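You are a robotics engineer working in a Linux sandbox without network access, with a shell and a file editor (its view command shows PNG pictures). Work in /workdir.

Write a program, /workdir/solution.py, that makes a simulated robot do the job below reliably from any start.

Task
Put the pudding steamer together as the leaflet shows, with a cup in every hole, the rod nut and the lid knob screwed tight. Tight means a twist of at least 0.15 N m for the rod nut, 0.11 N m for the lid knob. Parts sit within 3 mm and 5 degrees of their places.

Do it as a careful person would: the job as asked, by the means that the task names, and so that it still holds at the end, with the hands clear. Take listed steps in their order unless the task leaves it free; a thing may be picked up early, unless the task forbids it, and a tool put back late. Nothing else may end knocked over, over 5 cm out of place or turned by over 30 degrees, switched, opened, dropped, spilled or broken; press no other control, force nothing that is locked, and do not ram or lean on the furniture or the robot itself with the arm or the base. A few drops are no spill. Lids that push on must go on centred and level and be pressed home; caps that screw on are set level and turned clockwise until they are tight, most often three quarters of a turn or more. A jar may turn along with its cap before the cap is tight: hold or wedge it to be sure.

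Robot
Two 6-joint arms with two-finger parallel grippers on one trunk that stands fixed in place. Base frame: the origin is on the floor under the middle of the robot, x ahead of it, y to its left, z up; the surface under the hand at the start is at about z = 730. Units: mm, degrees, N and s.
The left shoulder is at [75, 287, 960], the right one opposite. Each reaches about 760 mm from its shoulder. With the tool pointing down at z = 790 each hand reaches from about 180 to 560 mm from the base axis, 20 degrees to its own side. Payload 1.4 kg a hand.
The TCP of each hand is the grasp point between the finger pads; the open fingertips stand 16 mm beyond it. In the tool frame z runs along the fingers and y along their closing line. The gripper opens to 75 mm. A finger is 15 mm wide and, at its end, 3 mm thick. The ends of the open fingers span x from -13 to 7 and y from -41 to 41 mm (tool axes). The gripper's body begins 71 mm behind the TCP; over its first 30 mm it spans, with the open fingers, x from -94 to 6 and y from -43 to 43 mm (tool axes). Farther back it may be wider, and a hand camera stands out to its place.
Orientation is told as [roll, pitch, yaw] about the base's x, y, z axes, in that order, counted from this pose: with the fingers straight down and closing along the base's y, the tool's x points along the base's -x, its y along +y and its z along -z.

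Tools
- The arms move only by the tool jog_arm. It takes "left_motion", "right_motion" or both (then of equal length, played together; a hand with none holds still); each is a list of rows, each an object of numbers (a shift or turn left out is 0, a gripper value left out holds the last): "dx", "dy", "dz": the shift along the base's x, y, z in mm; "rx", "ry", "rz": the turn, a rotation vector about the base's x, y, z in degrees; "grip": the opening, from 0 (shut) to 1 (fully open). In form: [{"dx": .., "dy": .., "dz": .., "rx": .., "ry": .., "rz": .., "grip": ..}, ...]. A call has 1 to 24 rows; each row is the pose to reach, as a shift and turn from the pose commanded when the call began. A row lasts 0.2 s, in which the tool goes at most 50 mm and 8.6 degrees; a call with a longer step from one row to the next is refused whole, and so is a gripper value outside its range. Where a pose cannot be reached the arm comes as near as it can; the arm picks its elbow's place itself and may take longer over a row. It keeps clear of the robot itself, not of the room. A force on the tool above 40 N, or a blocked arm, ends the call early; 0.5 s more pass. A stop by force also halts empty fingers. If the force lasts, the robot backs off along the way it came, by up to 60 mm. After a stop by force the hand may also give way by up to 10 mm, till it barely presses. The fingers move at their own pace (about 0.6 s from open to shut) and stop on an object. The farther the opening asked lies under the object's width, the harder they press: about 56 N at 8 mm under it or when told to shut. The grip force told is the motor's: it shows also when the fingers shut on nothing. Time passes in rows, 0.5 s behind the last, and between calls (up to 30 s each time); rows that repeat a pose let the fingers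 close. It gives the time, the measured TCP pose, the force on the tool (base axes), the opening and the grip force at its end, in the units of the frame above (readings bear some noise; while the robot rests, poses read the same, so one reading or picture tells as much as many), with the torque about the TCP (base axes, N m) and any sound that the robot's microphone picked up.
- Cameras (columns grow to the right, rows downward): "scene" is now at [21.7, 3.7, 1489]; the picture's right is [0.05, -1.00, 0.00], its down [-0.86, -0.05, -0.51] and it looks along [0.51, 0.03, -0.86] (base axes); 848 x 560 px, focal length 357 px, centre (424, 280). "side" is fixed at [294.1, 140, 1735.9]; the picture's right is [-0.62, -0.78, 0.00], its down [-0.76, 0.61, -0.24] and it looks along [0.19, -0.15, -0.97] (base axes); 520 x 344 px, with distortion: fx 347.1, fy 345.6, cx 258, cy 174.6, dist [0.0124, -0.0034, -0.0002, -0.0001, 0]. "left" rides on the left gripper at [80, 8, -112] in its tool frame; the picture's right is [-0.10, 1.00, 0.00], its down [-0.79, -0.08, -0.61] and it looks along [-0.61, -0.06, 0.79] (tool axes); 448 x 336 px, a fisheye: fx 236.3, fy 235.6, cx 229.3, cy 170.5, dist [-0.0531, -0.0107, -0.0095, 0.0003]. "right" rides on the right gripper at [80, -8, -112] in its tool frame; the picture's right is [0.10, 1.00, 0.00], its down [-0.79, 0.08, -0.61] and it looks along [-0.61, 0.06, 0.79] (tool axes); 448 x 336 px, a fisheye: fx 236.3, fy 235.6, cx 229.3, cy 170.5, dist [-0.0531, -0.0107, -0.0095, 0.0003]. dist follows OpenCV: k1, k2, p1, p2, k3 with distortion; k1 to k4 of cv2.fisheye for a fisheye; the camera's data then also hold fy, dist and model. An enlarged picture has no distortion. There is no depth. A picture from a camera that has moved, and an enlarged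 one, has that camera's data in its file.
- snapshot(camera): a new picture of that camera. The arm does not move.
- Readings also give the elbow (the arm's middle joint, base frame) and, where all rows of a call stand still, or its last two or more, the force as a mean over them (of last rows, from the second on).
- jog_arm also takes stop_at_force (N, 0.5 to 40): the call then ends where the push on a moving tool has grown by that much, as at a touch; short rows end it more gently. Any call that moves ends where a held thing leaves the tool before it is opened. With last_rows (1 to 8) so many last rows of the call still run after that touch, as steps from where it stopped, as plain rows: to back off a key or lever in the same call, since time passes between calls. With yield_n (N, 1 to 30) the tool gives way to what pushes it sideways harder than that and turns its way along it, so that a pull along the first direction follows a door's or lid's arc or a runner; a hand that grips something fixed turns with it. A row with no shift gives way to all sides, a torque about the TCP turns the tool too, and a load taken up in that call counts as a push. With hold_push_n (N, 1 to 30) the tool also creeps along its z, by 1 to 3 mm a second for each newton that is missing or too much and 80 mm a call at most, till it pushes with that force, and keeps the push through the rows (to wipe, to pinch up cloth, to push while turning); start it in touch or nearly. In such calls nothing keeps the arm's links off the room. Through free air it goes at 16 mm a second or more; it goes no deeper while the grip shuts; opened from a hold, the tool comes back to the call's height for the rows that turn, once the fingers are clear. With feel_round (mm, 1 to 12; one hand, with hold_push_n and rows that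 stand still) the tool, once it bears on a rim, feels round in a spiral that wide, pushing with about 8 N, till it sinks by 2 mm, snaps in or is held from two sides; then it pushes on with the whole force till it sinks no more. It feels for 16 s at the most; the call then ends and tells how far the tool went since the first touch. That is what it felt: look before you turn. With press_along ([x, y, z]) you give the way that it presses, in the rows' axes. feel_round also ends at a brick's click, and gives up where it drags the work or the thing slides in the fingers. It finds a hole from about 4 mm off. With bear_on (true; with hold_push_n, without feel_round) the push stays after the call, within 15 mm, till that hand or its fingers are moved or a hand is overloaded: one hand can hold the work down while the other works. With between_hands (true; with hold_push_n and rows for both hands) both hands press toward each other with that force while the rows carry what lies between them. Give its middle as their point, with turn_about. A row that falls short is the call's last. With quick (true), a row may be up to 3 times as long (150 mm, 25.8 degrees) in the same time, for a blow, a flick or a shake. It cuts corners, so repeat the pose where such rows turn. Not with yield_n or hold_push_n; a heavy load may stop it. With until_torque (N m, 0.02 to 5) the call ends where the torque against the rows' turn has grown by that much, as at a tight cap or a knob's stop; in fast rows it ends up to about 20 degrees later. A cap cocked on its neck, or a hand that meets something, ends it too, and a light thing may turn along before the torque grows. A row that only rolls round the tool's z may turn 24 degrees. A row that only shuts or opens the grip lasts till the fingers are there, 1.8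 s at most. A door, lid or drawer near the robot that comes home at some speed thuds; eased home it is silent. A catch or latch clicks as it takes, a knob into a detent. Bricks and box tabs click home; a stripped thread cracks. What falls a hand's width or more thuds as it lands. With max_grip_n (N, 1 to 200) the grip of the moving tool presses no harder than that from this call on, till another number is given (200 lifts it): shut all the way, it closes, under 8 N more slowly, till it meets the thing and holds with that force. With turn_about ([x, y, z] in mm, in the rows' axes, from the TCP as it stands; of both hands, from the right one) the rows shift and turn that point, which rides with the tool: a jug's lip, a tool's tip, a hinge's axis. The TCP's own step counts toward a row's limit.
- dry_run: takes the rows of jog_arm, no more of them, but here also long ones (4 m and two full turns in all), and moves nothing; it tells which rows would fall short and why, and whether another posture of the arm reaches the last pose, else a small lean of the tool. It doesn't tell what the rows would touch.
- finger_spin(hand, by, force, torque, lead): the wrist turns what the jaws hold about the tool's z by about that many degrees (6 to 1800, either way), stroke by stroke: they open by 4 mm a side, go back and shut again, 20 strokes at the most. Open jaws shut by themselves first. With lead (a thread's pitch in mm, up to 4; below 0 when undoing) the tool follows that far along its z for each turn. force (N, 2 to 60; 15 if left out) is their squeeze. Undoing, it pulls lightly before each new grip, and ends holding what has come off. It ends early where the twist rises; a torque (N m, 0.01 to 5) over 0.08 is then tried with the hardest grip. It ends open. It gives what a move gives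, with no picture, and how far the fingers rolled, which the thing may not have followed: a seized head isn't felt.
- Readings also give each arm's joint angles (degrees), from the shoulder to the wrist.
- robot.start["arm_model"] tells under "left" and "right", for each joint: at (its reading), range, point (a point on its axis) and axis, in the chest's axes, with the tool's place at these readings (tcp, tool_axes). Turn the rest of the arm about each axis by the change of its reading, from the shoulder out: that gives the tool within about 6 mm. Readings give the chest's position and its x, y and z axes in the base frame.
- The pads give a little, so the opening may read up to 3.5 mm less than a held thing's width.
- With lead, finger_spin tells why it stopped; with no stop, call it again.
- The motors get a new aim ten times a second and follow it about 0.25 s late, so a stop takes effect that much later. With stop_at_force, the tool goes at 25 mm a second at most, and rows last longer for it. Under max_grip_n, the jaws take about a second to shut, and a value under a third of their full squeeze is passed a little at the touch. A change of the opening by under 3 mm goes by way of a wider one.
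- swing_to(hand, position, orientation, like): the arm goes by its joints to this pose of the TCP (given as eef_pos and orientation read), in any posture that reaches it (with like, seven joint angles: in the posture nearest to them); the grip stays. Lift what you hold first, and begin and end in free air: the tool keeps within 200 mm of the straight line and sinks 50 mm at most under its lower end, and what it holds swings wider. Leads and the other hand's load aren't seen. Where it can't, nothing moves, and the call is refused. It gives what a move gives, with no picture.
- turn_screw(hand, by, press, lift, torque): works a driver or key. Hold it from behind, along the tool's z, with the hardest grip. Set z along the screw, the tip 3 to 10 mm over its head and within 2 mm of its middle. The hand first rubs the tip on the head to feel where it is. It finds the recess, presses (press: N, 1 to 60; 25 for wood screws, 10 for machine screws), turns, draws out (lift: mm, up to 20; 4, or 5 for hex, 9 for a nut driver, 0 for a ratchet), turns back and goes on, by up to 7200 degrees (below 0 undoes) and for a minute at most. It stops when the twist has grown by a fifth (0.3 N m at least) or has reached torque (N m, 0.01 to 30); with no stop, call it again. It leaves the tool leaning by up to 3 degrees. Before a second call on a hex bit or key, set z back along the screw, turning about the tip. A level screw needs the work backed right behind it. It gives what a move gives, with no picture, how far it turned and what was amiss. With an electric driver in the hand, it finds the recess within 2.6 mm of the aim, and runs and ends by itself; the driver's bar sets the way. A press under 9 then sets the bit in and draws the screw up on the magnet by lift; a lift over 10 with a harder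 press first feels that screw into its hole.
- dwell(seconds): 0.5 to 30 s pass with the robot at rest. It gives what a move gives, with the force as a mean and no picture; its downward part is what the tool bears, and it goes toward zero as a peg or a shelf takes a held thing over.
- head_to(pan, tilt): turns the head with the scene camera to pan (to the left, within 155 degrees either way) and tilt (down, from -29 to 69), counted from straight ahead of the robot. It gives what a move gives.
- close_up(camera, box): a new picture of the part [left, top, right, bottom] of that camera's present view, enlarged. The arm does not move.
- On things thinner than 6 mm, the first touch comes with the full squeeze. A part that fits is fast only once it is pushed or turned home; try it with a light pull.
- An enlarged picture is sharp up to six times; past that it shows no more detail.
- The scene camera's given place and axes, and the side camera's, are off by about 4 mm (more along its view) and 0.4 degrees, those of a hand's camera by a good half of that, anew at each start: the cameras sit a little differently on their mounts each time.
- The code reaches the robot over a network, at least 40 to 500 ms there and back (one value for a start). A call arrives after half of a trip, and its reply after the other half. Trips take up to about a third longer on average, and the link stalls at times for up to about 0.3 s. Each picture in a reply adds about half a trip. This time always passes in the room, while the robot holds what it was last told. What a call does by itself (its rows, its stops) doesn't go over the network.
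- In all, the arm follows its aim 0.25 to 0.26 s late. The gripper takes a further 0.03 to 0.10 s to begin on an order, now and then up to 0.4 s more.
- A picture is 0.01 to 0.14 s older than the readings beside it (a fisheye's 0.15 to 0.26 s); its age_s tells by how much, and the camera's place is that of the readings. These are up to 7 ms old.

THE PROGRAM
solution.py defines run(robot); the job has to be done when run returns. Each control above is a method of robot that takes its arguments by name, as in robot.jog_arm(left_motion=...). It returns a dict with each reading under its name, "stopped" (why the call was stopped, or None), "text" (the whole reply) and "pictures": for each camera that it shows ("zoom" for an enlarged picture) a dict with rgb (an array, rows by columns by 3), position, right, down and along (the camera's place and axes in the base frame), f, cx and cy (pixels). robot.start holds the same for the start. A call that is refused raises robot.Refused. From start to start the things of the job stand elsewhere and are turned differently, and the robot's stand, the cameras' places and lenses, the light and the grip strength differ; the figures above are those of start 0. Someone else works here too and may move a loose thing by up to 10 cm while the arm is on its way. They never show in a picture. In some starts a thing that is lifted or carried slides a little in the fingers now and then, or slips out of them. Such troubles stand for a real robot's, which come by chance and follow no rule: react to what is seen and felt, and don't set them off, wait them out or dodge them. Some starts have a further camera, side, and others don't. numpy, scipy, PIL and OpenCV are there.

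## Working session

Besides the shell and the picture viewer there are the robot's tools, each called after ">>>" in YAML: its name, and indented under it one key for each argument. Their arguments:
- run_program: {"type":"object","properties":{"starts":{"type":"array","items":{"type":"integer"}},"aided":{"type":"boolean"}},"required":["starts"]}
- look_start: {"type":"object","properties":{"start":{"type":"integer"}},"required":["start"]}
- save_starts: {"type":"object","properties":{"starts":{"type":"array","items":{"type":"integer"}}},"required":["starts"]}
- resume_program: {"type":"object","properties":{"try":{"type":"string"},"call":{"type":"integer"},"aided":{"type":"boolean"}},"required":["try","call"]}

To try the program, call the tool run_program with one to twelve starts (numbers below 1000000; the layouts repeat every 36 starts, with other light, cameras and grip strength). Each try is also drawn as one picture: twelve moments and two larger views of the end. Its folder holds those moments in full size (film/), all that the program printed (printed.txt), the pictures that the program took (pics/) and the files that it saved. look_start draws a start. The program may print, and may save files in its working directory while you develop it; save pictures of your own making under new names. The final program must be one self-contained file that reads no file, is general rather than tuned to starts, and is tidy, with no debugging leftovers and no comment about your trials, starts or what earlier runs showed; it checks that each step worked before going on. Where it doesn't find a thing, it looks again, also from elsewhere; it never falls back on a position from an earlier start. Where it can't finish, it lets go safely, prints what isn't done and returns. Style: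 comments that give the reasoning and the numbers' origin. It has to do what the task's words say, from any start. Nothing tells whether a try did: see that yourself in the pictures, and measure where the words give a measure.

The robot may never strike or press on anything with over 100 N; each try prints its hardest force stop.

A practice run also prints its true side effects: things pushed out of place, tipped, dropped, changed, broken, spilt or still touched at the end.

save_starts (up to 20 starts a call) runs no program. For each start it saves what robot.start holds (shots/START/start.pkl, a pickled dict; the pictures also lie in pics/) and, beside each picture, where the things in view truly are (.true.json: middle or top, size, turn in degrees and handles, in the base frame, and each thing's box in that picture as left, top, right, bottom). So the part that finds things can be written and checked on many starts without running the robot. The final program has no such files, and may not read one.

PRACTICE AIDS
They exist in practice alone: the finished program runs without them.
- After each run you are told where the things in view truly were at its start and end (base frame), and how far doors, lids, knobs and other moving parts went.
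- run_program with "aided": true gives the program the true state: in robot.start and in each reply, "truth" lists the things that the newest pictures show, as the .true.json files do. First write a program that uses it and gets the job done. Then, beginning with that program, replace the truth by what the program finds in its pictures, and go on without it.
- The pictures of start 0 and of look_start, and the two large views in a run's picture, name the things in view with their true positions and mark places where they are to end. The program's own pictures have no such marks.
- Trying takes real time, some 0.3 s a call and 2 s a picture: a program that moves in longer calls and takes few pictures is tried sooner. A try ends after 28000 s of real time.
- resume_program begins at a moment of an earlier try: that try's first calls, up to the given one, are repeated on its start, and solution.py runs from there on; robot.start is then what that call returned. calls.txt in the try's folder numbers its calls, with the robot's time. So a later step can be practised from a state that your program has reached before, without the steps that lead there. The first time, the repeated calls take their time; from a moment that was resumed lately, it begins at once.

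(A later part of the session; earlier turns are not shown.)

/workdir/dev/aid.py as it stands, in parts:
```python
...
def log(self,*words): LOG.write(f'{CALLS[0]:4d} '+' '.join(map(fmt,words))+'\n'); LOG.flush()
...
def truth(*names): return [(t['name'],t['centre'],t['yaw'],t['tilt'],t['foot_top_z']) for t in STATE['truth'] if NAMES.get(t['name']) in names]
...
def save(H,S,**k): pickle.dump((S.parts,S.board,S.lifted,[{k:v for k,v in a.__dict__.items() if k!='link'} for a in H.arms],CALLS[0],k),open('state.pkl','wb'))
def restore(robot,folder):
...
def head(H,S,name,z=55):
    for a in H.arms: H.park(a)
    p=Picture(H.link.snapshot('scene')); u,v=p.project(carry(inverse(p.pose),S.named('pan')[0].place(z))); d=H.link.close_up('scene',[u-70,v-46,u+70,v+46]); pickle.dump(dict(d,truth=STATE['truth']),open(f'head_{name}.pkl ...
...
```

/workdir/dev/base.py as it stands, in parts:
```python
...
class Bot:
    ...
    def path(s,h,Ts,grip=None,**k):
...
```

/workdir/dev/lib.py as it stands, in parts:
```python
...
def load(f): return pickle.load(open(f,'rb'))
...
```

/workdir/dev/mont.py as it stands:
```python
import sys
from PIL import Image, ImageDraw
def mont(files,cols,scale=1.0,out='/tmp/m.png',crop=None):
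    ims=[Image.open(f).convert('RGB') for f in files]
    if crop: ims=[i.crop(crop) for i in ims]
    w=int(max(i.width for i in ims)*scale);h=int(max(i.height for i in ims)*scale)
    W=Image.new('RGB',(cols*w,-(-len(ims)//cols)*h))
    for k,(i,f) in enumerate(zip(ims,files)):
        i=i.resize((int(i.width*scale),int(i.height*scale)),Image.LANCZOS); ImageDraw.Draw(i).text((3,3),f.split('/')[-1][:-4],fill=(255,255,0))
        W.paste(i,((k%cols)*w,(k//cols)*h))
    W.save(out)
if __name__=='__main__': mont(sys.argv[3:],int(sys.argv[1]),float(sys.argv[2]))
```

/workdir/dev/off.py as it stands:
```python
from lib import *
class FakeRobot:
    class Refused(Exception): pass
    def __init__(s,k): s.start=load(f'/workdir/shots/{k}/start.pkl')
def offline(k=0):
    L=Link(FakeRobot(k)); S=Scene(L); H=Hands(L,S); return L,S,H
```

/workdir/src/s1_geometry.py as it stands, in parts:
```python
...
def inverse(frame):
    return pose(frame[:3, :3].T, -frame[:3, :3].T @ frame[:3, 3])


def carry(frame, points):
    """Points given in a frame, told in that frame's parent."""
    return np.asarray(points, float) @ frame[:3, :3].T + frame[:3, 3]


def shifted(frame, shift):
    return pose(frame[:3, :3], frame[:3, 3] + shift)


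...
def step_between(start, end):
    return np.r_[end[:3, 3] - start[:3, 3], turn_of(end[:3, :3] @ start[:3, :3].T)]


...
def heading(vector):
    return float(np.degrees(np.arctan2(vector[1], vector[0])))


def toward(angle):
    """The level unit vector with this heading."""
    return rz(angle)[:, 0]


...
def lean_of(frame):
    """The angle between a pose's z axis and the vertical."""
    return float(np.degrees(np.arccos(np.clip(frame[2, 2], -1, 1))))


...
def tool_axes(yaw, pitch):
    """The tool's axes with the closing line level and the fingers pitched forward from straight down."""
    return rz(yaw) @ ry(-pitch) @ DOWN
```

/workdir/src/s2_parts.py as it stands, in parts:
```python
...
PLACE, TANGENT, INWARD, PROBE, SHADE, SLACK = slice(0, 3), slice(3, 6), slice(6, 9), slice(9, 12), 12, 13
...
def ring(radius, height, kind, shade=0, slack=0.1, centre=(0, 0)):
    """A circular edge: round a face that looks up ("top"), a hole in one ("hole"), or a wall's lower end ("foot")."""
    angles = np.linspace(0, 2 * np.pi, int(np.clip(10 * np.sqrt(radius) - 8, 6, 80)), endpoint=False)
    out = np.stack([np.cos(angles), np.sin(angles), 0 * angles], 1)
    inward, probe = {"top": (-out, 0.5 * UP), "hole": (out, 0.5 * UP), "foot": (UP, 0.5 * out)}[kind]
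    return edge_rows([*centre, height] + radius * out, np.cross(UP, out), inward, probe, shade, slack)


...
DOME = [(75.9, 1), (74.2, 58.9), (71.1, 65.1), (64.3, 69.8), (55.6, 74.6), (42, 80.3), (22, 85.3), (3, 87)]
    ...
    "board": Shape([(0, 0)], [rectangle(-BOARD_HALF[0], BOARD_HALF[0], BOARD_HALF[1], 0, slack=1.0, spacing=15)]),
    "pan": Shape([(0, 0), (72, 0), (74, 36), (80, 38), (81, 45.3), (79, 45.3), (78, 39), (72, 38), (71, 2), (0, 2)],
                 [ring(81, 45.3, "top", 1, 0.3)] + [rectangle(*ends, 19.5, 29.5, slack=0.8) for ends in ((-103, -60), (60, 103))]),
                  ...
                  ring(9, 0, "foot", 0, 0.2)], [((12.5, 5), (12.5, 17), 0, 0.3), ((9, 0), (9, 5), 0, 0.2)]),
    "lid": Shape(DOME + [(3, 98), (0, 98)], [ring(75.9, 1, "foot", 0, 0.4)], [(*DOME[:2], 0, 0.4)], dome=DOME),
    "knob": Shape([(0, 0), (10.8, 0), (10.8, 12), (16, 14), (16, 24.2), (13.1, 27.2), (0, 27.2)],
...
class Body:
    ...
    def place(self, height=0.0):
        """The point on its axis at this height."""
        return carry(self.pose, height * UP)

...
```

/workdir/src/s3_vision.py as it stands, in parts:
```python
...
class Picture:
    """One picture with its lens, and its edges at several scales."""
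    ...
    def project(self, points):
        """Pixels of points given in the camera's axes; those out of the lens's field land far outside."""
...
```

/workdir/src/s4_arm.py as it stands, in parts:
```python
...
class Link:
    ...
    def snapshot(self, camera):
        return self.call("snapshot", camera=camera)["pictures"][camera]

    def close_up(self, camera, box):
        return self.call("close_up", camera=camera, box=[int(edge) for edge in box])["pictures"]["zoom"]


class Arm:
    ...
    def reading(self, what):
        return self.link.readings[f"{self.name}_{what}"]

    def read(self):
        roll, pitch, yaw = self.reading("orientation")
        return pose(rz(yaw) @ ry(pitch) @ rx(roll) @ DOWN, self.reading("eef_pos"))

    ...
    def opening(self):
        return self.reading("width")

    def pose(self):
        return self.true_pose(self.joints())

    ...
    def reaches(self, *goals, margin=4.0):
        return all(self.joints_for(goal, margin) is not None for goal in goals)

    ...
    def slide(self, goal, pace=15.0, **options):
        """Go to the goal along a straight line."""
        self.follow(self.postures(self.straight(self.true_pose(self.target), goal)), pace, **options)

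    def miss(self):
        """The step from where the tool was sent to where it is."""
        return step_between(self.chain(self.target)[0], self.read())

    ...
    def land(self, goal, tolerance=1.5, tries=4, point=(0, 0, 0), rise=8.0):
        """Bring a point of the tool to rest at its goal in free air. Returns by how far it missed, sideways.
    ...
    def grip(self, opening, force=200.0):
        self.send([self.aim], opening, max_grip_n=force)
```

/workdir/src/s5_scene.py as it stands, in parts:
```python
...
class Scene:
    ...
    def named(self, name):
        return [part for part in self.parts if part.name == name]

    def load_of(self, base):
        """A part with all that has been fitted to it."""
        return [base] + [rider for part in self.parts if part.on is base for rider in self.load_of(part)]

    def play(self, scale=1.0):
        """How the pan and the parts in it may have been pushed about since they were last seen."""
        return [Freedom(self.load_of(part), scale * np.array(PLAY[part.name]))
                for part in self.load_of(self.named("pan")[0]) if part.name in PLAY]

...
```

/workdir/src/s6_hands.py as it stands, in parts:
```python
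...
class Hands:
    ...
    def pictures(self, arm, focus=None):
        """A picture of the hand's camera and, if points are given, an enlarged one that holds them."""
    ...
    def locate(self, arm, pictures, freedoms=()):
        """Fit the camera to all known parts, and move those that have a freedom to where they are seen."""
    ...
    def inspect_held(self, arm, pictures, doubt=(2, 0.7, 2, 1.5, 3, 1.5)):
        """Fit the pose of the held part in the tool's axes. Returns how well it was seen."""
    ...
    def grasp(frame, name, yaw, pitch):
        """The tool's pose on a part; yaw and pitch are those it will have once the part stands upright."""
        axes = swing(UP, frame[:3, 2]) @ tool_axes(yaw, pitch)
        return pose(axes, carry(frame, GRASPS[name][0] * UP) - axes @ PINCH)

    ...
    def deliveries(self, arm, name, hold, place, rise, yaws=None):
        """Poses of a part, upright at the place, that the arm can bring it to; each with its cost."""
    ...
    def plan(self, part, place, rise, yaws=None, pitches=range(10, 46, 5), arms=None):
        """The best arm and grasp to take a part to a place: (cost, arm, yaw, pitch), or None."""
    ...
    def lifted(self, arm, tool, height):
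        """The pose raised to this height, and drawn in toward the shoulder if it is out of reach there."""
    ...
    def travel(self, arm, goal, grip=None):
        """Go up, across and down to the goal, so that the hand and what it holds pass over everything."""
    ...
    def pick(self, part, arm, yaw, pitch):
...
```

```bash
cd /workdir; cat > dev/range.py <<'E'
from off import *
L,S,H=offline(0); arm=H.arms[1]
for z,name in ((742+84+12,'nut'),(742+125+18,'knob')):
  print(name)
  for d in range(440,661,20):
    P=arm.shoulder*[1,1,0]+d*toward(30)+z*UP; row=[]
    for pitch in range(0,46,5):
        ok=[]
        for sg in (-1,1):
            a=0
            while abs(a)<=130:
                R=tool_axes(30+a,pitch)
                if not arm.reaches(pose(R,P-R@PINCH),pose(R,P-R@PINCH+20*UP),margin=3): break
                a+=sg*5
            ok.append(a-sg*5)
        row.append(f'{pitch}:{ok[0]}..{ok[1]}' if ok[0]<0 else '')
    print(d,' '.join(row))
E
cd dev; python3 range.py
python3 - <<'E'
import json,glob
for k in range(20):
    f=glob.glob(f'/workdir/shots/{k}/pics/*scene*.true.json')[0]; t=json.load(open(f))
    if isinstance(t,dict): t=t.get('things',t)
    pan=[x for x in t if x['name']=='steamer pan'][0]; c=pan['centre']
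    print(k,c[:2],pan['yaw'],' '.join(f"{x['name'].split()[0 if 'tier' in x['name'] else -1][:4]}({x['centre'][0]-c[0]:.0f},{x['centre'][1]-c[1]:.0f}{'' if x['tilt']<3 else ',t%d'%x['tilt']})" for x in t if x['name']!='steamer pan' and 'shirt' not in x['name'] and x['name']!='leaflet'))
E
```

```text
nut
440 0:-120..120 5:-115..115 10:-115..115 15:-110..110 20:-110..110 25:-105..105 30:-105..105 35:-100..100 40:-95..95 45:-95..95
460 0:-120..120 5:-115..115 10:-115..115 15:-110..110 20:-110..110 25:-105..105 30:-100..100 35:-95..95 40:-90..90 45:-90..90
480  5:-115..115 10:-115..115 15:-110..110 20:-100..100 25:-95..95 30:-95..95 35:-90..90 40:-90..90 45:-85..85
500   10:-105..105 15:-95..95 20:-90..90 25:-85..85 30:-85..85 35:-85..85 40:-85..85 45:-85..80
520    15:-50..50 20:-70..70 25:-75..75 30:-75..75 35:-80..80 40:-80..80 45:-80..80
540     20:-40..40 25:-55..55 30:-65..65 35:-70..70 40:-70..70 45:-70..70
560      25:-35..35 30:-50..50 35:-60..60 40:-60..60 45:-65..65
580       30:-35..35 35:-45..45 40:-55..55 45:-60..60
600        35:-30..30 40:-45..45 45:-50..50
620        35:-5..5 40:-30..30 45:-40..40
640         40:-10..10 45:-30..30
660          45:-10..10
knob
440  5:-115..115 10:-115..115 15:-110..110 20:-100..100 25:-95..95 30:-95..95 35:-90..90 40:-90..90 45:-85..85
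460  5:-115..115 10:-115..115 15:-100..100 20:-95..95 25:-90..90 30:-90..90 35:-85..85 40:-85..85 45:-85..85
480   10:-80..75 15:-80..80 20:-85..85 25:-85..85 30:-80..80 35:-80..80 40:-80..80 45:-80..80
500    15:-55..55 20:-70..70 25:-75..75 30:-75..75 35:-75..75 40:-75..75 45:-75..75
520     20:-45..45 25:-60..60 30:-65..65 35:-70..70 40:-70..70 45:-75..75
540      25:-40..40 30:-55..55 35:-60..60 40:-65..65 45:-65..65
560       30:-35..35 35:-50..50 40:-55..55 45:-60..60
580       30:-10..10 35:-35..35 40:-45..45 45:-50..50
600        35:-15..15 40:-35..35 45:-45..45
620         40:-20..20 45:-35..35
640          45:-20..20
660          
0 [621.0, -61.0] 178.0 foot(-198,51) tube(-191,-130) flat(-59,-193) cup(-249,332) cup(-272,249) cup(-239,162) cup(-158,324) cup(-158,243) cup(-158,162) lid(-18,255) nut(-302,-279) knob(55,-127) boar(-106,41)
1 [590.0, -70.0] -90.0 foot(-222,-12,t9) tube(-197,-192) flat(21,-209) cup(-225,290) cup(-265,203,t23) cup(-208,121) cup(-127,283) cup(-127,202) cup(-127,121) lid(5,222) nut(-239,-353) knob(-113,-174) boar(-75,0)
2 [540.0, -70.0] -90.0 foot(-167,10) tube(-278,-183) flat(24,-207) cup(-238,288) cup(-270,218) cup(-208,121) cup(-133,302) cup(-127,202) cup(-127,121) lid(5,222) nut(-125,-183) knob(-273,-284) boar(-75,0)
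3 [490.0, -70.0] -90.0 foot(-192,-24) tube(-261,164) flat(41,-217) cup(-271,298,t70) cup(-205,234) cup(-208,121) cup(-127,283) cup(-127,202) cup(-127,121) lid(5,222) nut(-268,-152) knob(-108,-259) boar(-75,0)
4 [540.0, -20.0] -90.0 foot(-167,10) tube(-212,-230) flat(-2,-238) cup(-264,293,t23) cup(-208,202) cup(-208,121) cup(-127,283) cup(-127,202) cup(-127,121) lid(5,222) nut(-120,-122) knob(-198,-90) boar(-75,0)
5 [640.0, 30.0] -90.0 foot(-167,10) tube(-139,-181) flat(3,-207) cup(-208,283) cup(-208,202) cup(-208,121) cup(-127,283) cup(-127,202) cup(-127,121) lid(16,245) nut(-132,-100) knob(-262,-125) boar(-75,0)
6 [590.0, -20.0] -90.0 foot(-167,10) tube(-99,-266) flat(0,-222) cup(-242,295) cup(-208,202) cup(-208,121) cup(-127,283) cup(-127,202) cup(-127,121) lid(5,222) nut(-121,-130) knob(-216,-147) boar(-75,0)
7 [640.0, 30.0] -90.0 foot(-167,10) tube(-240,-129) flat(0,-222) cup(-266,298) cup(-196,217) cup(-208,121) cup(-127,283) cup(-127,202) cup(-127,121) lid(20,236) nut(-105,-188) knob(-228,-216) boar(-75,0)
8 [693.0, 38.0] -90.0 foot(-179,-35) tube(-127,-270) flat(1,-222) cup(-210,281) cup(-275,206,t70) cup(-239,112) cup(-129,282) cup(-129,201) cup(-163,119) lid(3,222) nut(-237,-260) knob(-264,-154) boar(-75,-1)
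9 [546.0, 38.0] -89.0 foot(-167,8) tube(-213,-103) flat(-64,-203) cup(-211,281) cup(-200,195) cup(-209,119) cup(-130,282) cup(-129,201) cup(-128,120) lid(43,207) nut(-279,-68) knob(88,-194) boar(-75,-1)
10 [490.0, -120.0] -90.0 foot(-167,10) tube(-168,-115) flat(0,-222) cup(-208,283) cup(-208,202) cup(-208,121) cup(-146,279) cup(-117,210) cup(-127,121) lid(11,203) nut(-273,-206,t90) knob(-265,-99) boar(-75,0)
11 [680.0, -17.0] -91.0 foot(-167,13) tube(-176,-103) flat(-4,-222) cup(-204,286) cup(-205,205) cup(-197,129) cup(-123,285) cup(-124,204) cup(-125,123) lid(8,222) nut(-235,-99) knob(-242,-241) boar(-75,1)
12 [640.0, 30.0] -90.0 foot(-167,10) tube(-27,-128) flat(0,-222) cup(-267,287,t70) cup(-178,177) cup(-169,-118) cup(-160,284) cup(-97,177) cup(-264,-156,t24) lid(47,222) nut(-132,-197) knob(-127,-286)
13 [640.0, -20.0] -90.0 foot(-167,10) tube(-125,-114) flat(30,-208) cup(-208,283) cup(-208,202) cup(-237,123) cup(-135,266) cup(-127,202) cup(-212,-141) lid(5,222) nut(-274,-113) knob(-224,-243) boar(-75,0)
14 [590.0, 30.0] -90.0 foot(-167,10) tube(-182,-170) flat(0,-222) cup(-242,300) cup(-201,228) cup(-266,133,t22) cup(-127,283) cup(-127,202) cup(-127,121) lid(5,222) nut(-162,-232) knob(-256,-266) boar(-75,0) tray(22,460)
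15 [577.0, -65.0] -89.0 foot(-167,8) tube(-114,-165) flat(3,-222) cup(-212,280) cup(-211,199) cup(-210,118) cup(-131,281) cup(-130,200) cup(-129,119) lid(2,222) nut(-173,-269) knob(-257,-147,t69) boar(-75,-1) tray(-15,455)
16 [659.0, -45.0] 86.0 foot(-186,-15) tube(-289,-212) flat(-22,-207) cup(-282,249,t24) cup(-227,177) cup(-291,101,t70) cup(-146,258) cup(-146,177) cup(-146,96) lid(-4,205) nut(-282,-67) knob(-136,-259) boar(-94,-25) tray(3,435)
17 [641.0, -126.0] 92.0 foot(-218,16) tube(-268,-353) flat(-51,-216) cup(-282,306) cup(-285,225) cup(-259,127) cup(-199,288) cup(-178,208) cup(-318,-125,t70) lid(-46,228) nut(-166,-182) knob(-240,-208) boar(-126,6) tray(-29,466)
18 [540.0, 30.0] -90.0 foot(-167,10) tube(-174,-110) flat(-83,-232) cup(-263,290,t24) cup(-202,213) cup(-270,126,t70) cup(-127,283) cup(-127,202) cup(-127,121) lid(5,222) nut(62,-289) knob(-244,-316) boar(-75,0)
19 [590.0, -70.0] -90.0 foot(-186,-16) tube(-253,-282) flat(0,-222) cup(-277,275,t70) cup(-208,202) cup(-208,121) cup(-127,283) cup(-112,192) cup(-127,121) lid(29,221) nut(-261,-333) knob(-158,-141) boar(-75,0) tray(22,460)
```

```bash
cd /workdir; cat runs/009_start0/printed.txt | head; cat > solution.py <<'E'
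import sys; sys.path.insert(0,'/workdir/dev')
from aid import *
def run(robot):
    L,S,H,k=restore(robot,'020_start10'); arm=H.arms[1]
    pan,foot,tube,flat,nut,lid,knob=(S.named(n)[0] for n in ('pan','footed tier','tube','flat tier','nut','lid','knob'))
    foot.pose=pose(rz(74+90),[487,-124,744.4]); tube.pose=shifted(foot.pose,25.7*UP); flat.pose=pose(rz(72+90),foot.place(65.7)); nut.pose=pose(place=flat.place(16)); pan.pose=pose(rz(87),[488,-122,742])
    for t,cs in ((flat,[c for c in S.named('cup') if c.place()[2]>770]),(foot,[c for c in S.named('cup') if c.place()[2]<770])):
        for c,h in zip(cs,HOLES): c.on=t; c.pose=pose(place=carry(t.pose,[*h,(2.2 if t is flat else 25.7)-19.8]))
    def state(t): log(H,t,'miss',arm.miss(),'F',np.array(arm.reading('force')),'Tz',arm.reading('torque')[2],arm.opening(),truth('lid','knob','pan'))
    # centre the stack
    out=heading(foot.place()-arm.shoulder); g=lambda p:H.grasp(pose(place=p),'nut',out,12)
    arm.slide(shifted(g(nut.place()),25*UP))
    ring_=carry(pan.pose,pan.shape.edges[::3,PLACE])
    H.locate(arm,H.pictures(arm,ring_),S.play(2)); log(H,'off',foot.place()-pan.place(),truth('pan','footed tier','nut'))
    arm.land(shifted(g(nut.place()),12*UP),1); arm.slide(g(nut.place()),8.); arm.grip(0,25)
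    H.locate(arm,H.pictures(arm,ring_),S.play(1)); log(H,'off',foot.place()-pan.place(),truth('pan','footed tier','nut'))
    hold=inverse(arm.pose())@nut.pose; tool=pose(place=pan.place(84.1))@inverse(hold)
    log(H,'land',arm.land(shifted(tool,4*UP),.6,6,hold[:3,3],5)); arm.slide(shifted(tool,-1*UP),4.); arm.slide(tool); arm.grip(36); arm.slide(shifted(tool,30*UP),8.)
    d=pan.place(2.4)-foot.place()
    for p in S.load_of(foot): p.pose=shifted(p.pose,d)
    H.locate(arm,H.pictures(arm,ring_),S.play(1)); log(H,'off',foot.place()-pan.place(),truth('pan','footed tier','nut'))
    # lid
    fn=lambda:pan.place(38); c,arm,yaw,pitch=H.plan(lid,fn(),75); log(H,'plan',c,arm.name,yaw,pitch)
    H.pick(lid,arm,yaw,pitch); yaw=H.deliveries(arm,'lid',arm.held.pose,fn(),75)[0][1]
    goal=lambda h: pose(rz(yaw),fn()+h*UP)@inverse(arm.held.pose)
    def look(h):
        pics=H.pictures(arm); b=arm.held.pose; H.inspect_held(arm,pics); log(H,'held moved',step_between(b,arm.held.pose)); H.locate(arm,pics,S.play()); now=arm.pose()@arm.held.pose; log(H,'at',now[:3,3]-fn(),lean_of(now),truth('lid','pan'))
    H.travel(arm,goal(85)); arm.land(goal(75),3,2); look(75); arm.land(goal(50),1.5,3,arm.held.place()); look(50); arm.land(goal(14),1,3,arm.held.place()); look(14); arm.land(goal(12),1,3,arm.held.place())
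    for h in (3,0,-3): arm.slide(goal(h),5.); state(f'h{h}')
    arm.slide(goal(0),press=4); state('press'); look(0); arm.slide(goal(0)); arm.grip(20); lid.pose=pose(rz(yaw),fn()); arm.held=None; S.lifted.remove(lid); lid.on=pan; arm.slide(shifted(arm.pose(),40*UP),8.)
    H.locate(arm,H.pictures(arm),S.play()); log(H,'lid',lid.place()-pan.place(),truth('lid','pan')); head(H,S,'lid'); save(H,S)
E
```

```text
[ 1.6  -4.2  -0.3  -0.3  -0.17  0.07] [1.8, -1.0, -1.0]
```

>>> resume_program:
  try: "020_start10"
  call: 618
  aided: true

```text
start 10: the program ran to its end; ended at 1062 s after 51 calls; force stops 0; side effects: none; picture: runs/021_start10/film.png
truly, at the start (base frame, mm): steamer pan middle [490.0, -120.0, 765.0], turned -90.0 degrees; footed tier middle [323.0, -110.0, 788.0], turned -90.0 degrees; spacer tube middle [322.0, -235.0, 762.0], turned 59.0 degrees; flat tier middle [490.0, -342.0, 750.0], turned -90.0 degrees; pudding cup middle [282.0, 163.0, 758.0], turned 90.0 degrees; pudding cup middle [282.0, 82.0, 758.0], turned 90.0 degrees; pudding cup middle [282.0, 1.0, 758.0], turned 90.0 degrees; pudding cup middle [344.0, 159.0, 758.0], turned -85.0 degrees; pudding cup middle [373.0, 90.0, 758.0], turned -179.0 degrees; pudding cup middle [363.0, 1.0, 758.0], turned 90.0 degrees; domed lid middle [501.0, 83.0, 791.0], turned -97.0 degrees; rod nut middle [217.0, -326.0, 742.0], turned 79.0 degrees; lid knob middle [225.0, -219.0, 744.0], turned -11.0 degrees; steamer board middle [415.0, -120.0, 741.0], turned -90.0 degrees; green t-shirt middle [386.0, 340.0, 760.0], its own corners (two of the hem, then the upper outer ends) [[407.0, 385.0, 736.0], [373.0, 333.0, 761.0], [475.0, 429.0, 736.0], [303.0, 370.0, 735.0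]], the middle of its top edge [483.0, 260.0, 737.0], 20% lying open; folded maroon t-shirt middle [435.0, -573.0, 761.0], turned -89.0 degrees
truly, at the end (base frame, mm): steamer pan middle [488.0, -123.0, 765.0], turned -93.0 degrees; footed tier middle [489.0, -122.0, 791.0], turned 81.0 degrees; flat tier middle [489.0, -122.0, 818.0], turned 80.0 degrees; pudding cup middle [514.0, -91.0, 809.0], turned -134.0 degrees; pudding cup middle [515.0, -89.0, 766.0], turned -125.0 degrees; pudding cup middle [501.0, -159.0, 809.0], turned 79.0 degrees; pudding cup middle [448.0, -115.0, 809.0], turned -14.0 degrees; pudding cup middle [504.0, -159.0, 766.0], turned -82.0 degrees; domed lid middle [487.0, -123.0, 825.0], turned -115.0 degrees; rod nut middle [489.0, -122.0, 836.0], turned 10.0 degrees; lid knob middle [225.0, -219.0, 744.0], turned -11.0 degrees; green t-shirt middle [386.0, 340.0, 760.0], its own corners (two of the hem, then the upper outer ends) [[407.0, 385.0, 736.0], [373.0, 333.0, 761.0], [475.0, 429.0, 736.0], [303.0, 370.0, 735.0]], the middle of its top edge [483.0, 260.0, 737.0], 20% lying open; folded maroon t-shirt middle [435.0, -573.0, 761.0], turned -89.0 degrees; folded grey t-shirt middle [443.0, -568.0, 740.0], turned -91.0 degrees; wash tray middle [512.0, 340.0, 755.0], turned -90.0 degrees; steamer board middle [415.0, -120.0, 741.0], turned -90.0 degrees
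```

```bash
cd /workdir; cut -c1-330 runs/021_start10/log.txt; cat runs/021_start10/printed.txt; ls runs/021_start10
```

```text
 621 001_locate right cam [0.7 -0.4 -0.3 0.3 0.1 0.3] boar:33:0.94 pan:185:0.91 foot:26:0.69 flat:300:0.85 cup:234:0.74 cup:222:0.73 cup:126:0.63 lid:185:0.73 nut:132:0.90
 621 off [-1.4 -2.4 2.4] [('steamer pan', [488.0, -122.0, 765.0], -93.0, 0, [742.0, 788.0]), ('footed tier', [487.0, -124.0, 791.0], 74.0, 0, [745.0, 838.0]), ('rod nut', [487.0, -124.0, 836.0], 3.0, 0, [827.0, 845.0])]
 626 002_locate right cam [-0.0 -0.7 -0.6 -0.1 -0.1 0.1] boar:32:0.97 pan:174:0.91 foot:24:0.79 flat:278:0.82 cup:224:0.81 cup:204:0.72 cup:52:0.79 lid:180:0.76 nut:96:0.89
 626 off [-0.9 -2.8 2.4] [('steamer pan', [488.0, -122.0, 765.0], -93.0, 0, [742.0, 788.0]), ('footed tier', [487.0, -125.0, 791.0], 74.0, 0, [745.0, 838.0]), ('rod nut', [487.0, -125.0, 836.0], 3.0, 0, [827.0, 845.0])]
 629 land 0.18
 635 003_locate right cam [0.2 -0.5 -0.1 0.1 -0.0 0.0] boar:30:0.90 pan:168:0.87 foot:47:0.85 flat:324:0.86 cup:242:0.78 cup:226:0.74 cup:144:0.76 lid:188:0.80 nut:126:0.83
 635 off [0.8 0.9 2.4] [('steamer pan', [488.0, -123.0, 765.0], -93.0, 0, [742.0, 788.0]), ('footed tier', [489.0, -122.0, 791.0], 81.0, 0, [745.0, 838.0]), ('rod nut', [489.0, -122.0, 836.0], 10.0, 0, [827.0, 845.0])]
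 635 plan 5.17 right 40.97 30
 638 004_locate right cam [0.2 -0.3 0.7 0.1 -0.1 0.0] boar:19:0.89 lid:192:0.84
 643 005_locate right cam [-0.5 -0.2 0.1 0.0 -0.1 -0.1] boar:17:1.00 pan:20:0.95 lid:205:0.75
 643 at grasp [-1.4 0.5 1.3 -0.2 0.1 0.0]
 644 gripped 4.60 55.50 [-1.3 0.6 1.4 -0.1 0.2 -0.0]
 647 006_held right lid:207:0.66
 647 lifted 4.60 0.66 [0.5 -0.1 -0.4 0.1 1.0 -0.1] sag [-2.0 -1.5 -3.6 -0.9 0.9 0.1]
 651 007_held right lid:98:0.70
 651 held moved [0.1 -0.1 -0.4 0.1 2.1 -0.2]
 651 008_locate right cam [0.1 0.0 -0.8 0.0 -0.1 0.0] boar:26:1.00
 651 at [0.3 0.4 76.9] 1.93 [('steamer pan', [488.0, -123.0, 765.0], -93.0, 0, [742.0, 788.0]), ('domed lid', [488.0, -122.0, 906.0], -116.0, 1, [854.0, 957.0])]
 654 009_held right lid:97:0.54
 654 held moved [0.0 0.2 0.4 -0.1 0.0 0.1]
 654 010_locate right cam [0.0 -0.0 -0.8 0.1 -0.1 0.0] boar:27:1.00 pan:14:0.86
 654 at [1.0 1.2 49.4] 0.38 [('steamer pan', [488.0, -123.0, 765.0], -93.0, 0, [742.0, 788.0]), ('domed lid', [486.0, -123.0, 879.0], -116.0, 3, [824.0, 934.0])]
 656 011_held right lid:99:0.74
 656 held moved [0.9 -0.4 -1.7 0.1 1.3 0.1]
 656 012_locate right cam [-0.1 -0.2 -0.6 0.1 -0.1 0.0] boar:29:1.00 pan:29:0.93
 656 at [-2.3 -1.1 14.8] 1.26 [('steamer pan', [488.0, -123.0, 765.0], -93.0, 0, [742.0, 788.0]), ('domed lid', [485.0, -124.0, 844.0], -116.0, 3, [789.0, 898.0])]
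 658 h3 miss [0.1 0.0 0.0 -0.2 0.2 -0.0] F [0.2 -0.4 -0.3] Tz -0.02 4.60 [('steamer pan', [488.0, -123.0, 765.0], -93.0, 0, [742.0, 788.0]), ('domed lid', [486.0, -123.0, 832.0], -115.0, 4, [775.0, 888.0]), ('lid knob', [225.0, -219.0, 744.0], -11.0, 0, [730.0, 757.0])]
 659 h0 miss [-0.1 0.1 1.1 -0.2 0.1 -0.0] F [-0.3 -0.9 -0.2] Tz -0.02 4.60 [('steamer pan', [488.0, -123.0, 765.0], -93.0, 0, [742.0, 788.0]), ('domed lid', [486.0, -123.0, 830.0], -115.0, 4, [774.0, 886.0]), ('lid knob', [225.0, -219.0, 744.0], -11.0, 0, [730.0, 757.0])]
 660 h-3 miss [0.6 0.2 3.5 -0.1 -0.2 -0.0] F [0.4 0.3 0.8] Tz -0.02 4.60 [('steamer pan', [488.0, -123.0, 765.0], -93.0, 0, [742.0, 788.0]), ('domed lid', [486.0, -123.0, 829.0], -116.0, 3, [774.0, 885.0]), ('lid knob', [225.0, -219.0, 744.0], -11.0, 0, [730.0, 757.0])]
 661 press miss [-0.7 -0.4 -0.1 -0.2 0.3 0.3] F [0.9 0.4 0.9] Tz -0.02 4.60 [('steamer pan', [488.0, -123.0, 765.0], -93.0, 0, [742.0, 788.0]), ('domed lid', [485.0, -124.0, 829.0], -115.0, 3, [774.0, 884.0]), ('lid knob', [225.0, -219.0, 744.0], -11.0, 0, [730.0, 757.0])]
 662 013_held right lid:96:0.79
 662 held moved [2.0 -0.3 -2.0 0.1 2.8 -0.1]
 662 014_locate right cam [0.1 -0.1 -0.2 0.1 -0.1 0.0] boar:30:1.00 pan:35:0.94
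 662 at [-3.2 -1.8 0.6] 3.12 [('steamer pan', [488.0, -123.0, 765.0], -93.0, 0, [742.0, 788.0]), ('domed lid', [485.0, -124.0, 829.0], -115.0, 3, [774.0, 884.0])]
 666 015_locate right cam [-0.6 -0.2 0.4 -0.0 -0.0 0.0] boar:29:1.00 lid:80:0.42
 666 lid [0.0 0.0 38.0] [('steamer pan', [488.0, -123.0, 765.0], -93.0, 0, [742.0, 788.0]), ('domed lid', [487.0, -123.0, 825.0], -115.0, 0, [776.0, 874.0])]
001_locate.jpg
001_locate.pkl
002_locate.jpg
002_locate.pkl
003_locate.jpg
003_locate.pkl
004_locate.jpg
004_locate.pkl
005_locate.jpg
005_locate.pkl
006_held.jpg
006_held.pkl
007_held.jpg
007_held.pkl
008_locate.jpg
008_locate.pkl
009_held.jpg
009_held.pkl
010_locate.jpg
010_locate.pkl
011_held.jpg
011_held.pkl
012_locate.jpg
012_locate.pkl
013_held.jpg
013_held.pkl
014_locate.jpg
014_locate.pkl
015_locate.jpg
015_locate.pkl
calls.txt
film
film.png
head_lid.pkl
head_lid.png
log.txt
moves.pkl
pics
printed.txt
solution.py
state.pkl
texts.txt
```

```bash
cd /workdir/runs/021_start10; rm -f /tmp/m*.png; python3 ../../dev/mont.py 2 0.75 005_locate.jpg 006_held.jpg 010_locate.jpg 011_held.jpg 013_held.jpg 015_locate.jpg
```

```text
(no output)
```

View /tmp/m.png

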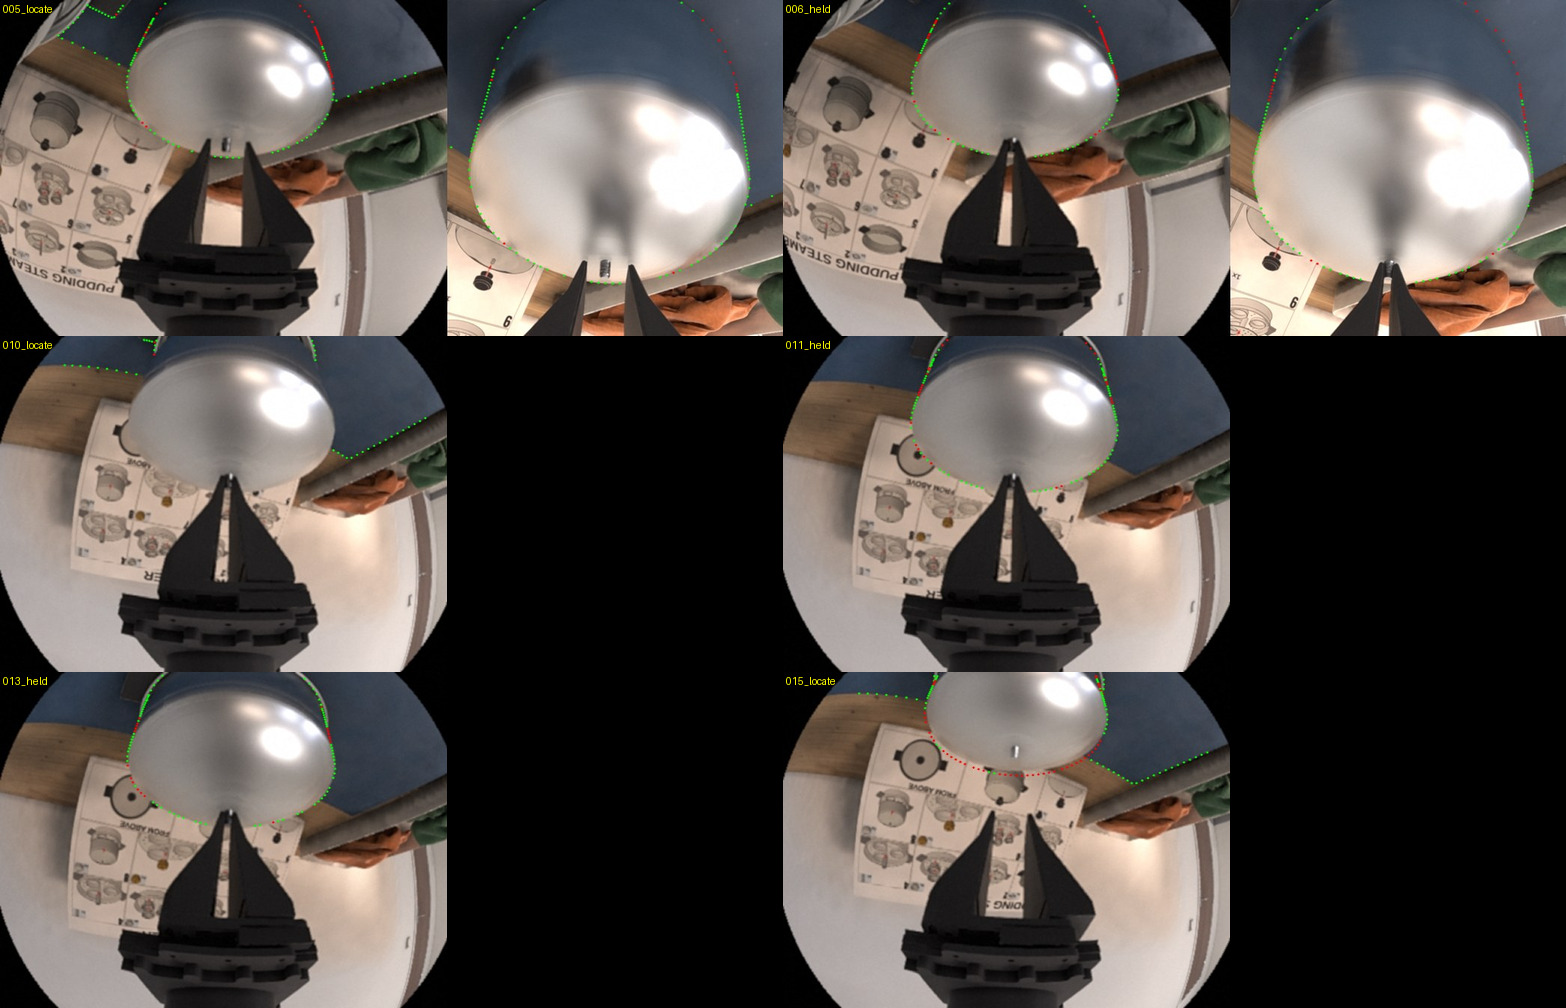

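View /workdir/runs/021_start10/head_lid.png

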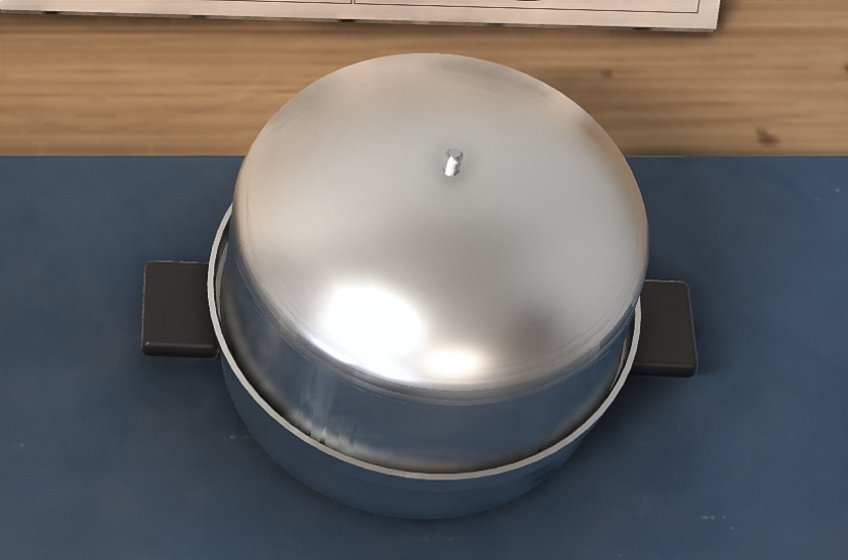

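```bash
cd /workdir; python3 - <<'E'
s=open('src/s2_parts.py').read()
s=s.replace('''[(0, 0), (72, 0), (74, 36), (80, 38), (81, 45.3), (79, 45.3), (78, 39), (72, 38), (71, 2), (0, 2)]''','''[(0, 0), (72, 0), (74, 32), (80, 34), (81, 45.3), (79, 45.3), (78, 34), (72, 34), (71, 2), (0, 2)]''')
s=s.replace('''[ring(75.9, 1, "foot", 0, 0.4)], [(*DOME[:2], 0, 0.4)], dome=DOME),''','''[ring(75.9, 1, "foot", 0, 0.4), ring(2.8, 98, "top", 0, 0.2)],
                 [(*DOME[:2], 0, 0.4), ((3, 87.5), (3, 97.5), 0, 0.1)], dome=DOME),''')
open('src/s2_parts.py','w').write(s)
E
cat > solution.py <<'E'
import sys; sys.path.insert(0,'/workdir/dev')
from aid import *
def run(robot):
    L,S,H,k=restore(robot,'021_start10')
    pan,foot,tube,flat,nut,lid,knob=(S.named(n)[0] for n in ('pan','footed tier','tube','flat tier','nut','lid','knob'))
    lid.pose=pose(place=[487,-123,776]); arm=H.arms[1]; out=heading(lid.place()-arm.shoulder)
    def state(t): log(H,t,'miss',arm.miss(),arm.opening(),arm.reading('gripper_force'),truth('lid'))
    n=[0]
    def eye():
        n[0]+=1; p=Picture(L.snapshot('scene')); u,v=p.project(carry(inverse(p.pose),pan.place(70))); d=L.close_up('scene',[u-76,v-50,u+76,v+50]); pickle.dump(dict(d,truth=STATE['truth'],held=arm.pose()@arm.held.pose if arm.held else lid.pose,pan=pan.pose),open(f'head_{n[0]}.pkl','wb')); Image.fromarray(d['rgb']).save(f'head_{n[0]}.png')
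    for pitch,sq,hh in ((30,200,96.5),(30,20,96.5),(15,20,96.5),(30,20,95)):
        GRASPS['lid']=(hh,6,sq); log(H,'=====',pitch,sq,hh)
        H.pick(lid,arm,out,pitch); base=lid.pose; goal=lambda h: pose(base[:3,:3],pan.place(34)+h*UP)@inverse(arm.held.pose)
        for h in (35,20,30,15):
            arm.land(goal(h),1,1); pics=H.pictures(arm,carry(arm.pose()@arm.held.pose,lid.shape.edges[::3,PLACE])); b=arm.held.pose; H.inspect_held(arm,pics); now=arm.pose()@arm.held.pose
            log(H,'held moved',step_between(b,arm.held.pose),'at',now[:3,3]-pan.place(34),lean_of(now),truth('lid'))
        eye(); arm.land(goal(14),1,3,arm.held.place()); arm.slide(goal(-2),5.); arm.slide(goal(0)); state('down'); arm.grip(20); lid.pose=pose(base[:3,:3],pan.place(34)); arm.held=None; S.lifted.remove(lid); arm.slide(shifted(arm.pose(),30*UP),8.); state('left')
    head(H,S,'lid'); save(H,S)
E
```

```text
(no output)
```

>>> resume_program:
  try: "021_start10"
  call: 669
  aided: true

```text
start 10: the program ran to its end; ended at 1202 s after 130 calls; force stops 0; side effects: none; picture: runs/022_start10/film.png
truly, at the start (base frame, mm): steamer pan middle [490.0, -120.0, 765.0], turned -90.0 degrees; footed tier middle [323.0, -110.0, 788.0], turned -90.0 degrees; spacer tube middle [322.0, -235.0, 762.0], turned 59.0 degrees; flat tier middle [490.0, -342.0, 750.0], turned -90.0 degrees; pudding cup middle [282.0, 163.0, 758.0], turned 90.0 degrees; pudding cup middle [282.0, 82.0, 758.0], turned 90.0 degrees; pudding cup middle [282.0, 1.0, 758.0], turned 90.0 degrees; pudding cup middle [344.0, 159.0, 758.0], turned -85.0 degrees; pudding cup middle [373.0, 90.0, 758.0], turned -179.0 degrees; pudding cup middle [363.0, 1.0, 758.0], turned 90.0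 degrees; domed lid middle [501.0, 83.0, 791.0], turned -97.0 degrees; rod nut middle [217.0, -326.0, 742.0], turned 79.0 degrees; lid knob middle [225.0, -219.0, 744.0], turned -11.0 degrees; steamer board middle [415.0, -120.0, 741.0], turned -90.0 degrees; green t-shirt middle [386.0, 340.0, 760.0], its own corners (two of the hem, then the upper outer ends) [[407.0, 385.0, 736.0], [373.0, 333.0, 761.0], [475.0, 429.0, 736.0], [303.0, 370.0, 735.0]], the middle of its top edge [483.0, 260.0, 737.0], 20% lying open; folded maroon t-shirt middle [435.0, -573.0, 761.0], turned -89.0 degrees
truly, at the end (base frame, mm): steamer pan middle [487.0, -123.0, 765.0], turned -93.0 degrees; footed tier middle [488.0, -122.0, 791.0], turned 81.0 degrees; flat tier middle [488.0, -123.0, 818.0], turned 80.0 degrees; pudding cup middle [513.0, -92.0, 809.0], turned -134.0 degrees; pudding cup middle [514.0, -89.0, 766.0], turned -125.0 degrees; pudding cup middle [447.0, -117.0, 766.0], turned -134.0 degrees; pudding cup middle [501.0, -159.0, 809.0], turned 79.0 degrees; pudding cup middle [448.0, -115.0, 809.0], turned -14.0 degrees; domed lid middle [487.0, -123.0, 825.0], turned -114.0 degrees; rod nut middle [488.0, -122.0, 836.0], turned 10.0 degrees; lid knob middle [225.0, -219.0, 744.0], turned -11.0 degrees; green t-shirt middle [386.0, 340.0, 760.0], its own corners (two of the hem, then the upper outer ends) [[407.0, 385.0, 736.0], [373.0, 333.0, 761.0], [475.0, 429.0, 736.0], [303.0, 370.0, 735.0]], the middle of its top edge [483.0, 260.0, 737.0], 20% lying open; folded maroon t-shirt middle [435.0, -573.0, 761.0], turned -89.0 degrees; folded grey t-shirt middle [443.0, -568.0, 740.0], turned -91.0 degrees; wash tray middle [512.0, 340.0, 755.0], turned -90.0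 degrees; steamer board middle [415.0, -120.0, 741.0], turned -90.0 degrees
```

```bash
cd /workdir; cut -c1-230 runs/022_start10/log.txt | grep -v _held; cat runs/022_start10/printed.txt;  cd runs/022_start10; rm -f /tmp/m*.png; python3 ../../dev/mont.py 2 0.8 head_[1-4].png
```

```text
 669 ===== 30 200 96.50
 672 001_locate right cam [-0.2 -1.0 0.1 -0.0 -0.1 -0.0] boar:42:1.00 pan:32:0.94 lid:225:0.73
 677 002_locate right cam [-0.2 0.4 0.1 0.1 -0.1 0.1] boar:41:1.00 pan:70:0.97 lid:218:0.70
 677 at grasp [0.9 0.7 0.7 -0.2 0.0 -0.3]
 678 gripped 4.60 54.70 [0.9 0.9 0.8 -0.2 -0.1 -0.1]
 681 lifted 4.60 0.78 [-0.8 -0.1 1.3 -0.1 0.3 0.0] sag [0.7 -0.7 -5.3 -0.2 0.6 -0.2]
 684 held moved [0.0 0.1 -0.3 -0.1 1.0 0.1] at [-2.5 -0.9 32.5] 1.43 [('domed lid', [485.0, -124.0, 858.0], -116.0, 0, [809.0, 907.0])]
 687 held moved [0.4 -0.1 -0.8 0.0 1.3 -0.0] at [-2.4 -1.8 19.1] 1.99 [('domed lid', [485.0, -124.0, 844.0], -115.0, 1, [793.0, 894.0])]
 690 held moved [-0.2 -0.2 0.3 0.2 -0.3 -0.1] at [-2.6 -1.2 29.2] 0.53 [('domed lid', [484.0, -124.0, 854.0], -115.0, 2, [801.0, 906.0])]
 693 held moved [1.1 -0.5 -1.8 0.2 1.8 -0.1] at [-2.1 -1.2 13.7] 1.97 [('domed lid', [486.0, -123.0, 837.0], -115.0, 2, [784.0, 891.0])]
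 699 down miss [1.7 0.5 3.7 0.3 -0.7 -0.1] 4.30 55.20 [('domed lid', [487.0, -122.0, 828.0], -115.0, 2, [775.0, 881.0])]
 701 left miss [3.0 1.2 2.1 0.3 -0.5 0.1] 20.50 0.10 [('domed lid', [487.0, -122.0, 825.0], -115.0, 0, [776.0, 874.0])]
 701 ===== 30 20 96.50
 704 008_locate right cam [-0.2 -0.1 -0.3 0.1 -0.0 0.0] boar:42:1.00 pan:33:0.91 lid:226:0.73
 709 009_locate right cam [0.1 -0.0 0.2 0.0 -0.0 0.1] boar:41:1.00 pan:70:0.94 lid:226:0.70
 709 at grasp [1.3 -0.3 0.8 0.1 -0.3 -0.1]
 710 gripped 5.00 22.90 [2.1 0.2 1.0 0.4 -0.6 0.1]
 713 lifted 5.00 0.74 [-2.8 -0.3 1.5 0.0 -0.4 -0.0] sag [-0.8 -0.6 -5.8 -0.0 0.5 0.1]
 716 held moved [-1.2 -0.1 0.4 0.1 -0.1 -0.1] at [-3.0 -1.1 29.5] 0.60 [('domed lid', [484.0, -124.0, 854.0], -115.0, 2, [802.0, 907.0])]
 719 held moved [0.5 -0.0 -0.5 -0.0 0.6 0.0] at [-2.5 -1.4 19.1] 1.12 [('domed lid', [484.0, -124.0, 844.0], -115.0, 2, [791.0, 896.0])]
 722 held moved [-0.4 0.0 0.4 0.1 -0.4 -0.1] at [0.6 1.2 30.4] 0.44 [('domed lid', [486.0, -122.0, 855.0], -115.0, 3, [800.0, 909.0])]
 725 held moved [1.0 -0.5 -1.6 0.2 1.6 -0.1] at [-3.4 -1.6 15.3] 1.84 [('domed lid', [484.0, -123.0, 839.0], -115.0, 2, [785.0, 892.0])]
 730 down miss [2.6 1.0 3.1 0.7 -0.9 0.1] 5.00 23.00 [('domed lid', [487.0, -123.0, 826.0], -115.0, 1, [776.0, 877.0])]
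 732 left miss [3.7 1.7 5.8 0.5 -0.8 0.1] 19.80 0.00 [('domed lid', [487.0, -123.0, 825.0], -115.0, 0, [776.0, 874.0])]
 732 ===== 15 20 96.50
 735 015_locate right cam [0.6 -1.3 -1.5 0.2 -0.2 -0.0] boar:53:1.00 pan:86:0.98 lid:228:0.72
 740 016_locate right cam [-0.1 -0.0 -0.1 0.1 -0.0 0.1] boar:48:1.00 pan:106:0.94 lid:214:0.75
 740 at grasp [1.7 0.9 1.3 -0.4 0.1 -0.3]
 741 gripped 5.00 23.60 [1.2 0.5 -0.3 -0.3 0.4 0.0]
 744 lifted 5.00 0.79 [-2.8 -0.2 1.7 0.1 0.2 -0.0] sag [0.0 -0.5 -4.5 -0.4 0.8 -0.1]
 747 held moved [0.1 -0.1 -0.4 -0.2 1.5 0.2] at [-1.1 -0.8 35.1] 2.18 [('domed lid', [486.0, -122.0, 860.0], -115.0, 0, [811.0, 910.0])]
 750 held moved [0.3 -0.1 -0.5 -0.0 0.5 0.1] at [-1.4 -1.3 17.8] 1.24 [('domed lid', [485.0, -122.0, 843.0], -115.0, 2, [791.0, 895.0])]
 753 held moved [-0.4 0.0 0.3 -0.0 -0.3 0.0] at [-1.0 0.1 26.8] 0.34 [('domed lid', [484.0, -122.0, 852.0], -114.0, 2, [799.0, 904.0])]
 756 held moved [0.2 0.2 -0.1 -0.2 0.1 0.1] at [0.5 -0.0 19.5] 0.41 [('domed lid', [486.0, -123.0, 844.0], -115.0, 3, [790.0, 899.0])]
 762 down miss [0.0 0.2 1.9 -0.2 -0.5 -0.2] 5.00 23.90 [('domed lid', [485.0, -123.0, 827.0], -114.0, 1, [776.0, 878.0])]
 764 left miss [2.2 0.6 3.8 0.2 -0.7 -0.0] 19.80 0.00 [('domed lid', [486.0, -123.0, 825.0], -114.0, 0, [776.0, 874.0])]
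 764 ===== 30 20 95
 767 022_locate right cam [-0.5 0.2 -0.0 0.0 -0.1 0.1] boar:42:1.00 pan:36:0.92 lid:233:0.75
 773 023_locate right cam [0.0 -0.1 0.2 0.1 -0.1 0.1] boar:41:1.00 pan:69:0.96 lid:220:0.65
 773 at grasp [1.1 -0.2 2.1 0.0 -0.4 0.0]
 774 gripped 5.00 23.90 [1.2 0.1 2.5 0.4 -0.3 0.4]
 777 lifted 5.00 0.79 [-2.8 0.2 1.6 -0.2 -0.2 0.2] sag [-0.9 -0.8 -4.6 -0.0 0.4 0.3]
 780 held moved [0.0 0.8 -0.3 -0.4 0.8 0.2] at [-2.3 -0.4 34.6] 1.19 [('domed lid', [485.0, -124.0, 859.0], -114.0, 1, [808.0, 911.0])]
 783 held moved [0.3 -0.1 -0.4 0.0 0.7 -0.0] at [-3.3 -0.9 17.2] 1.16 [('domed lid', [484.0, -125.0, 842.0], -114.0, 2, [789.0, 894.0])]
 786 held moved [-0.4 -0.2 0.4 0.1 -0.3 -0.1] at [-0.9 -1.1 27.9] 0.24 [('domed lid', [485.0, -124.0, 852.0], -113.0, 3, [798.0, 906.0])]
 789 held moved [0.3 0.1 -0.2 -0.1 0.2 0.1] at [-1.8 -1.9 14.4] 0.61 [('domed lid', [485.0, -125.0, 839.0], -114.0, 2, [786.0, 892.0])]
 794 down miss [1.5 0.6 2.4 0.1 -0.8 0.0] 5.00 23.90 [('domed lid', [487.0, -124.0, 827.0], -114.0, 1, [775.0, 879.0])]
 796 left miss [3.7 1.1 2.9 0.4 -0.7 0.0] 19.80 0.00 [('domed lid', [487.0, -123.0, 825.0], -114.0, 0, [776.0, 874.0])]
```

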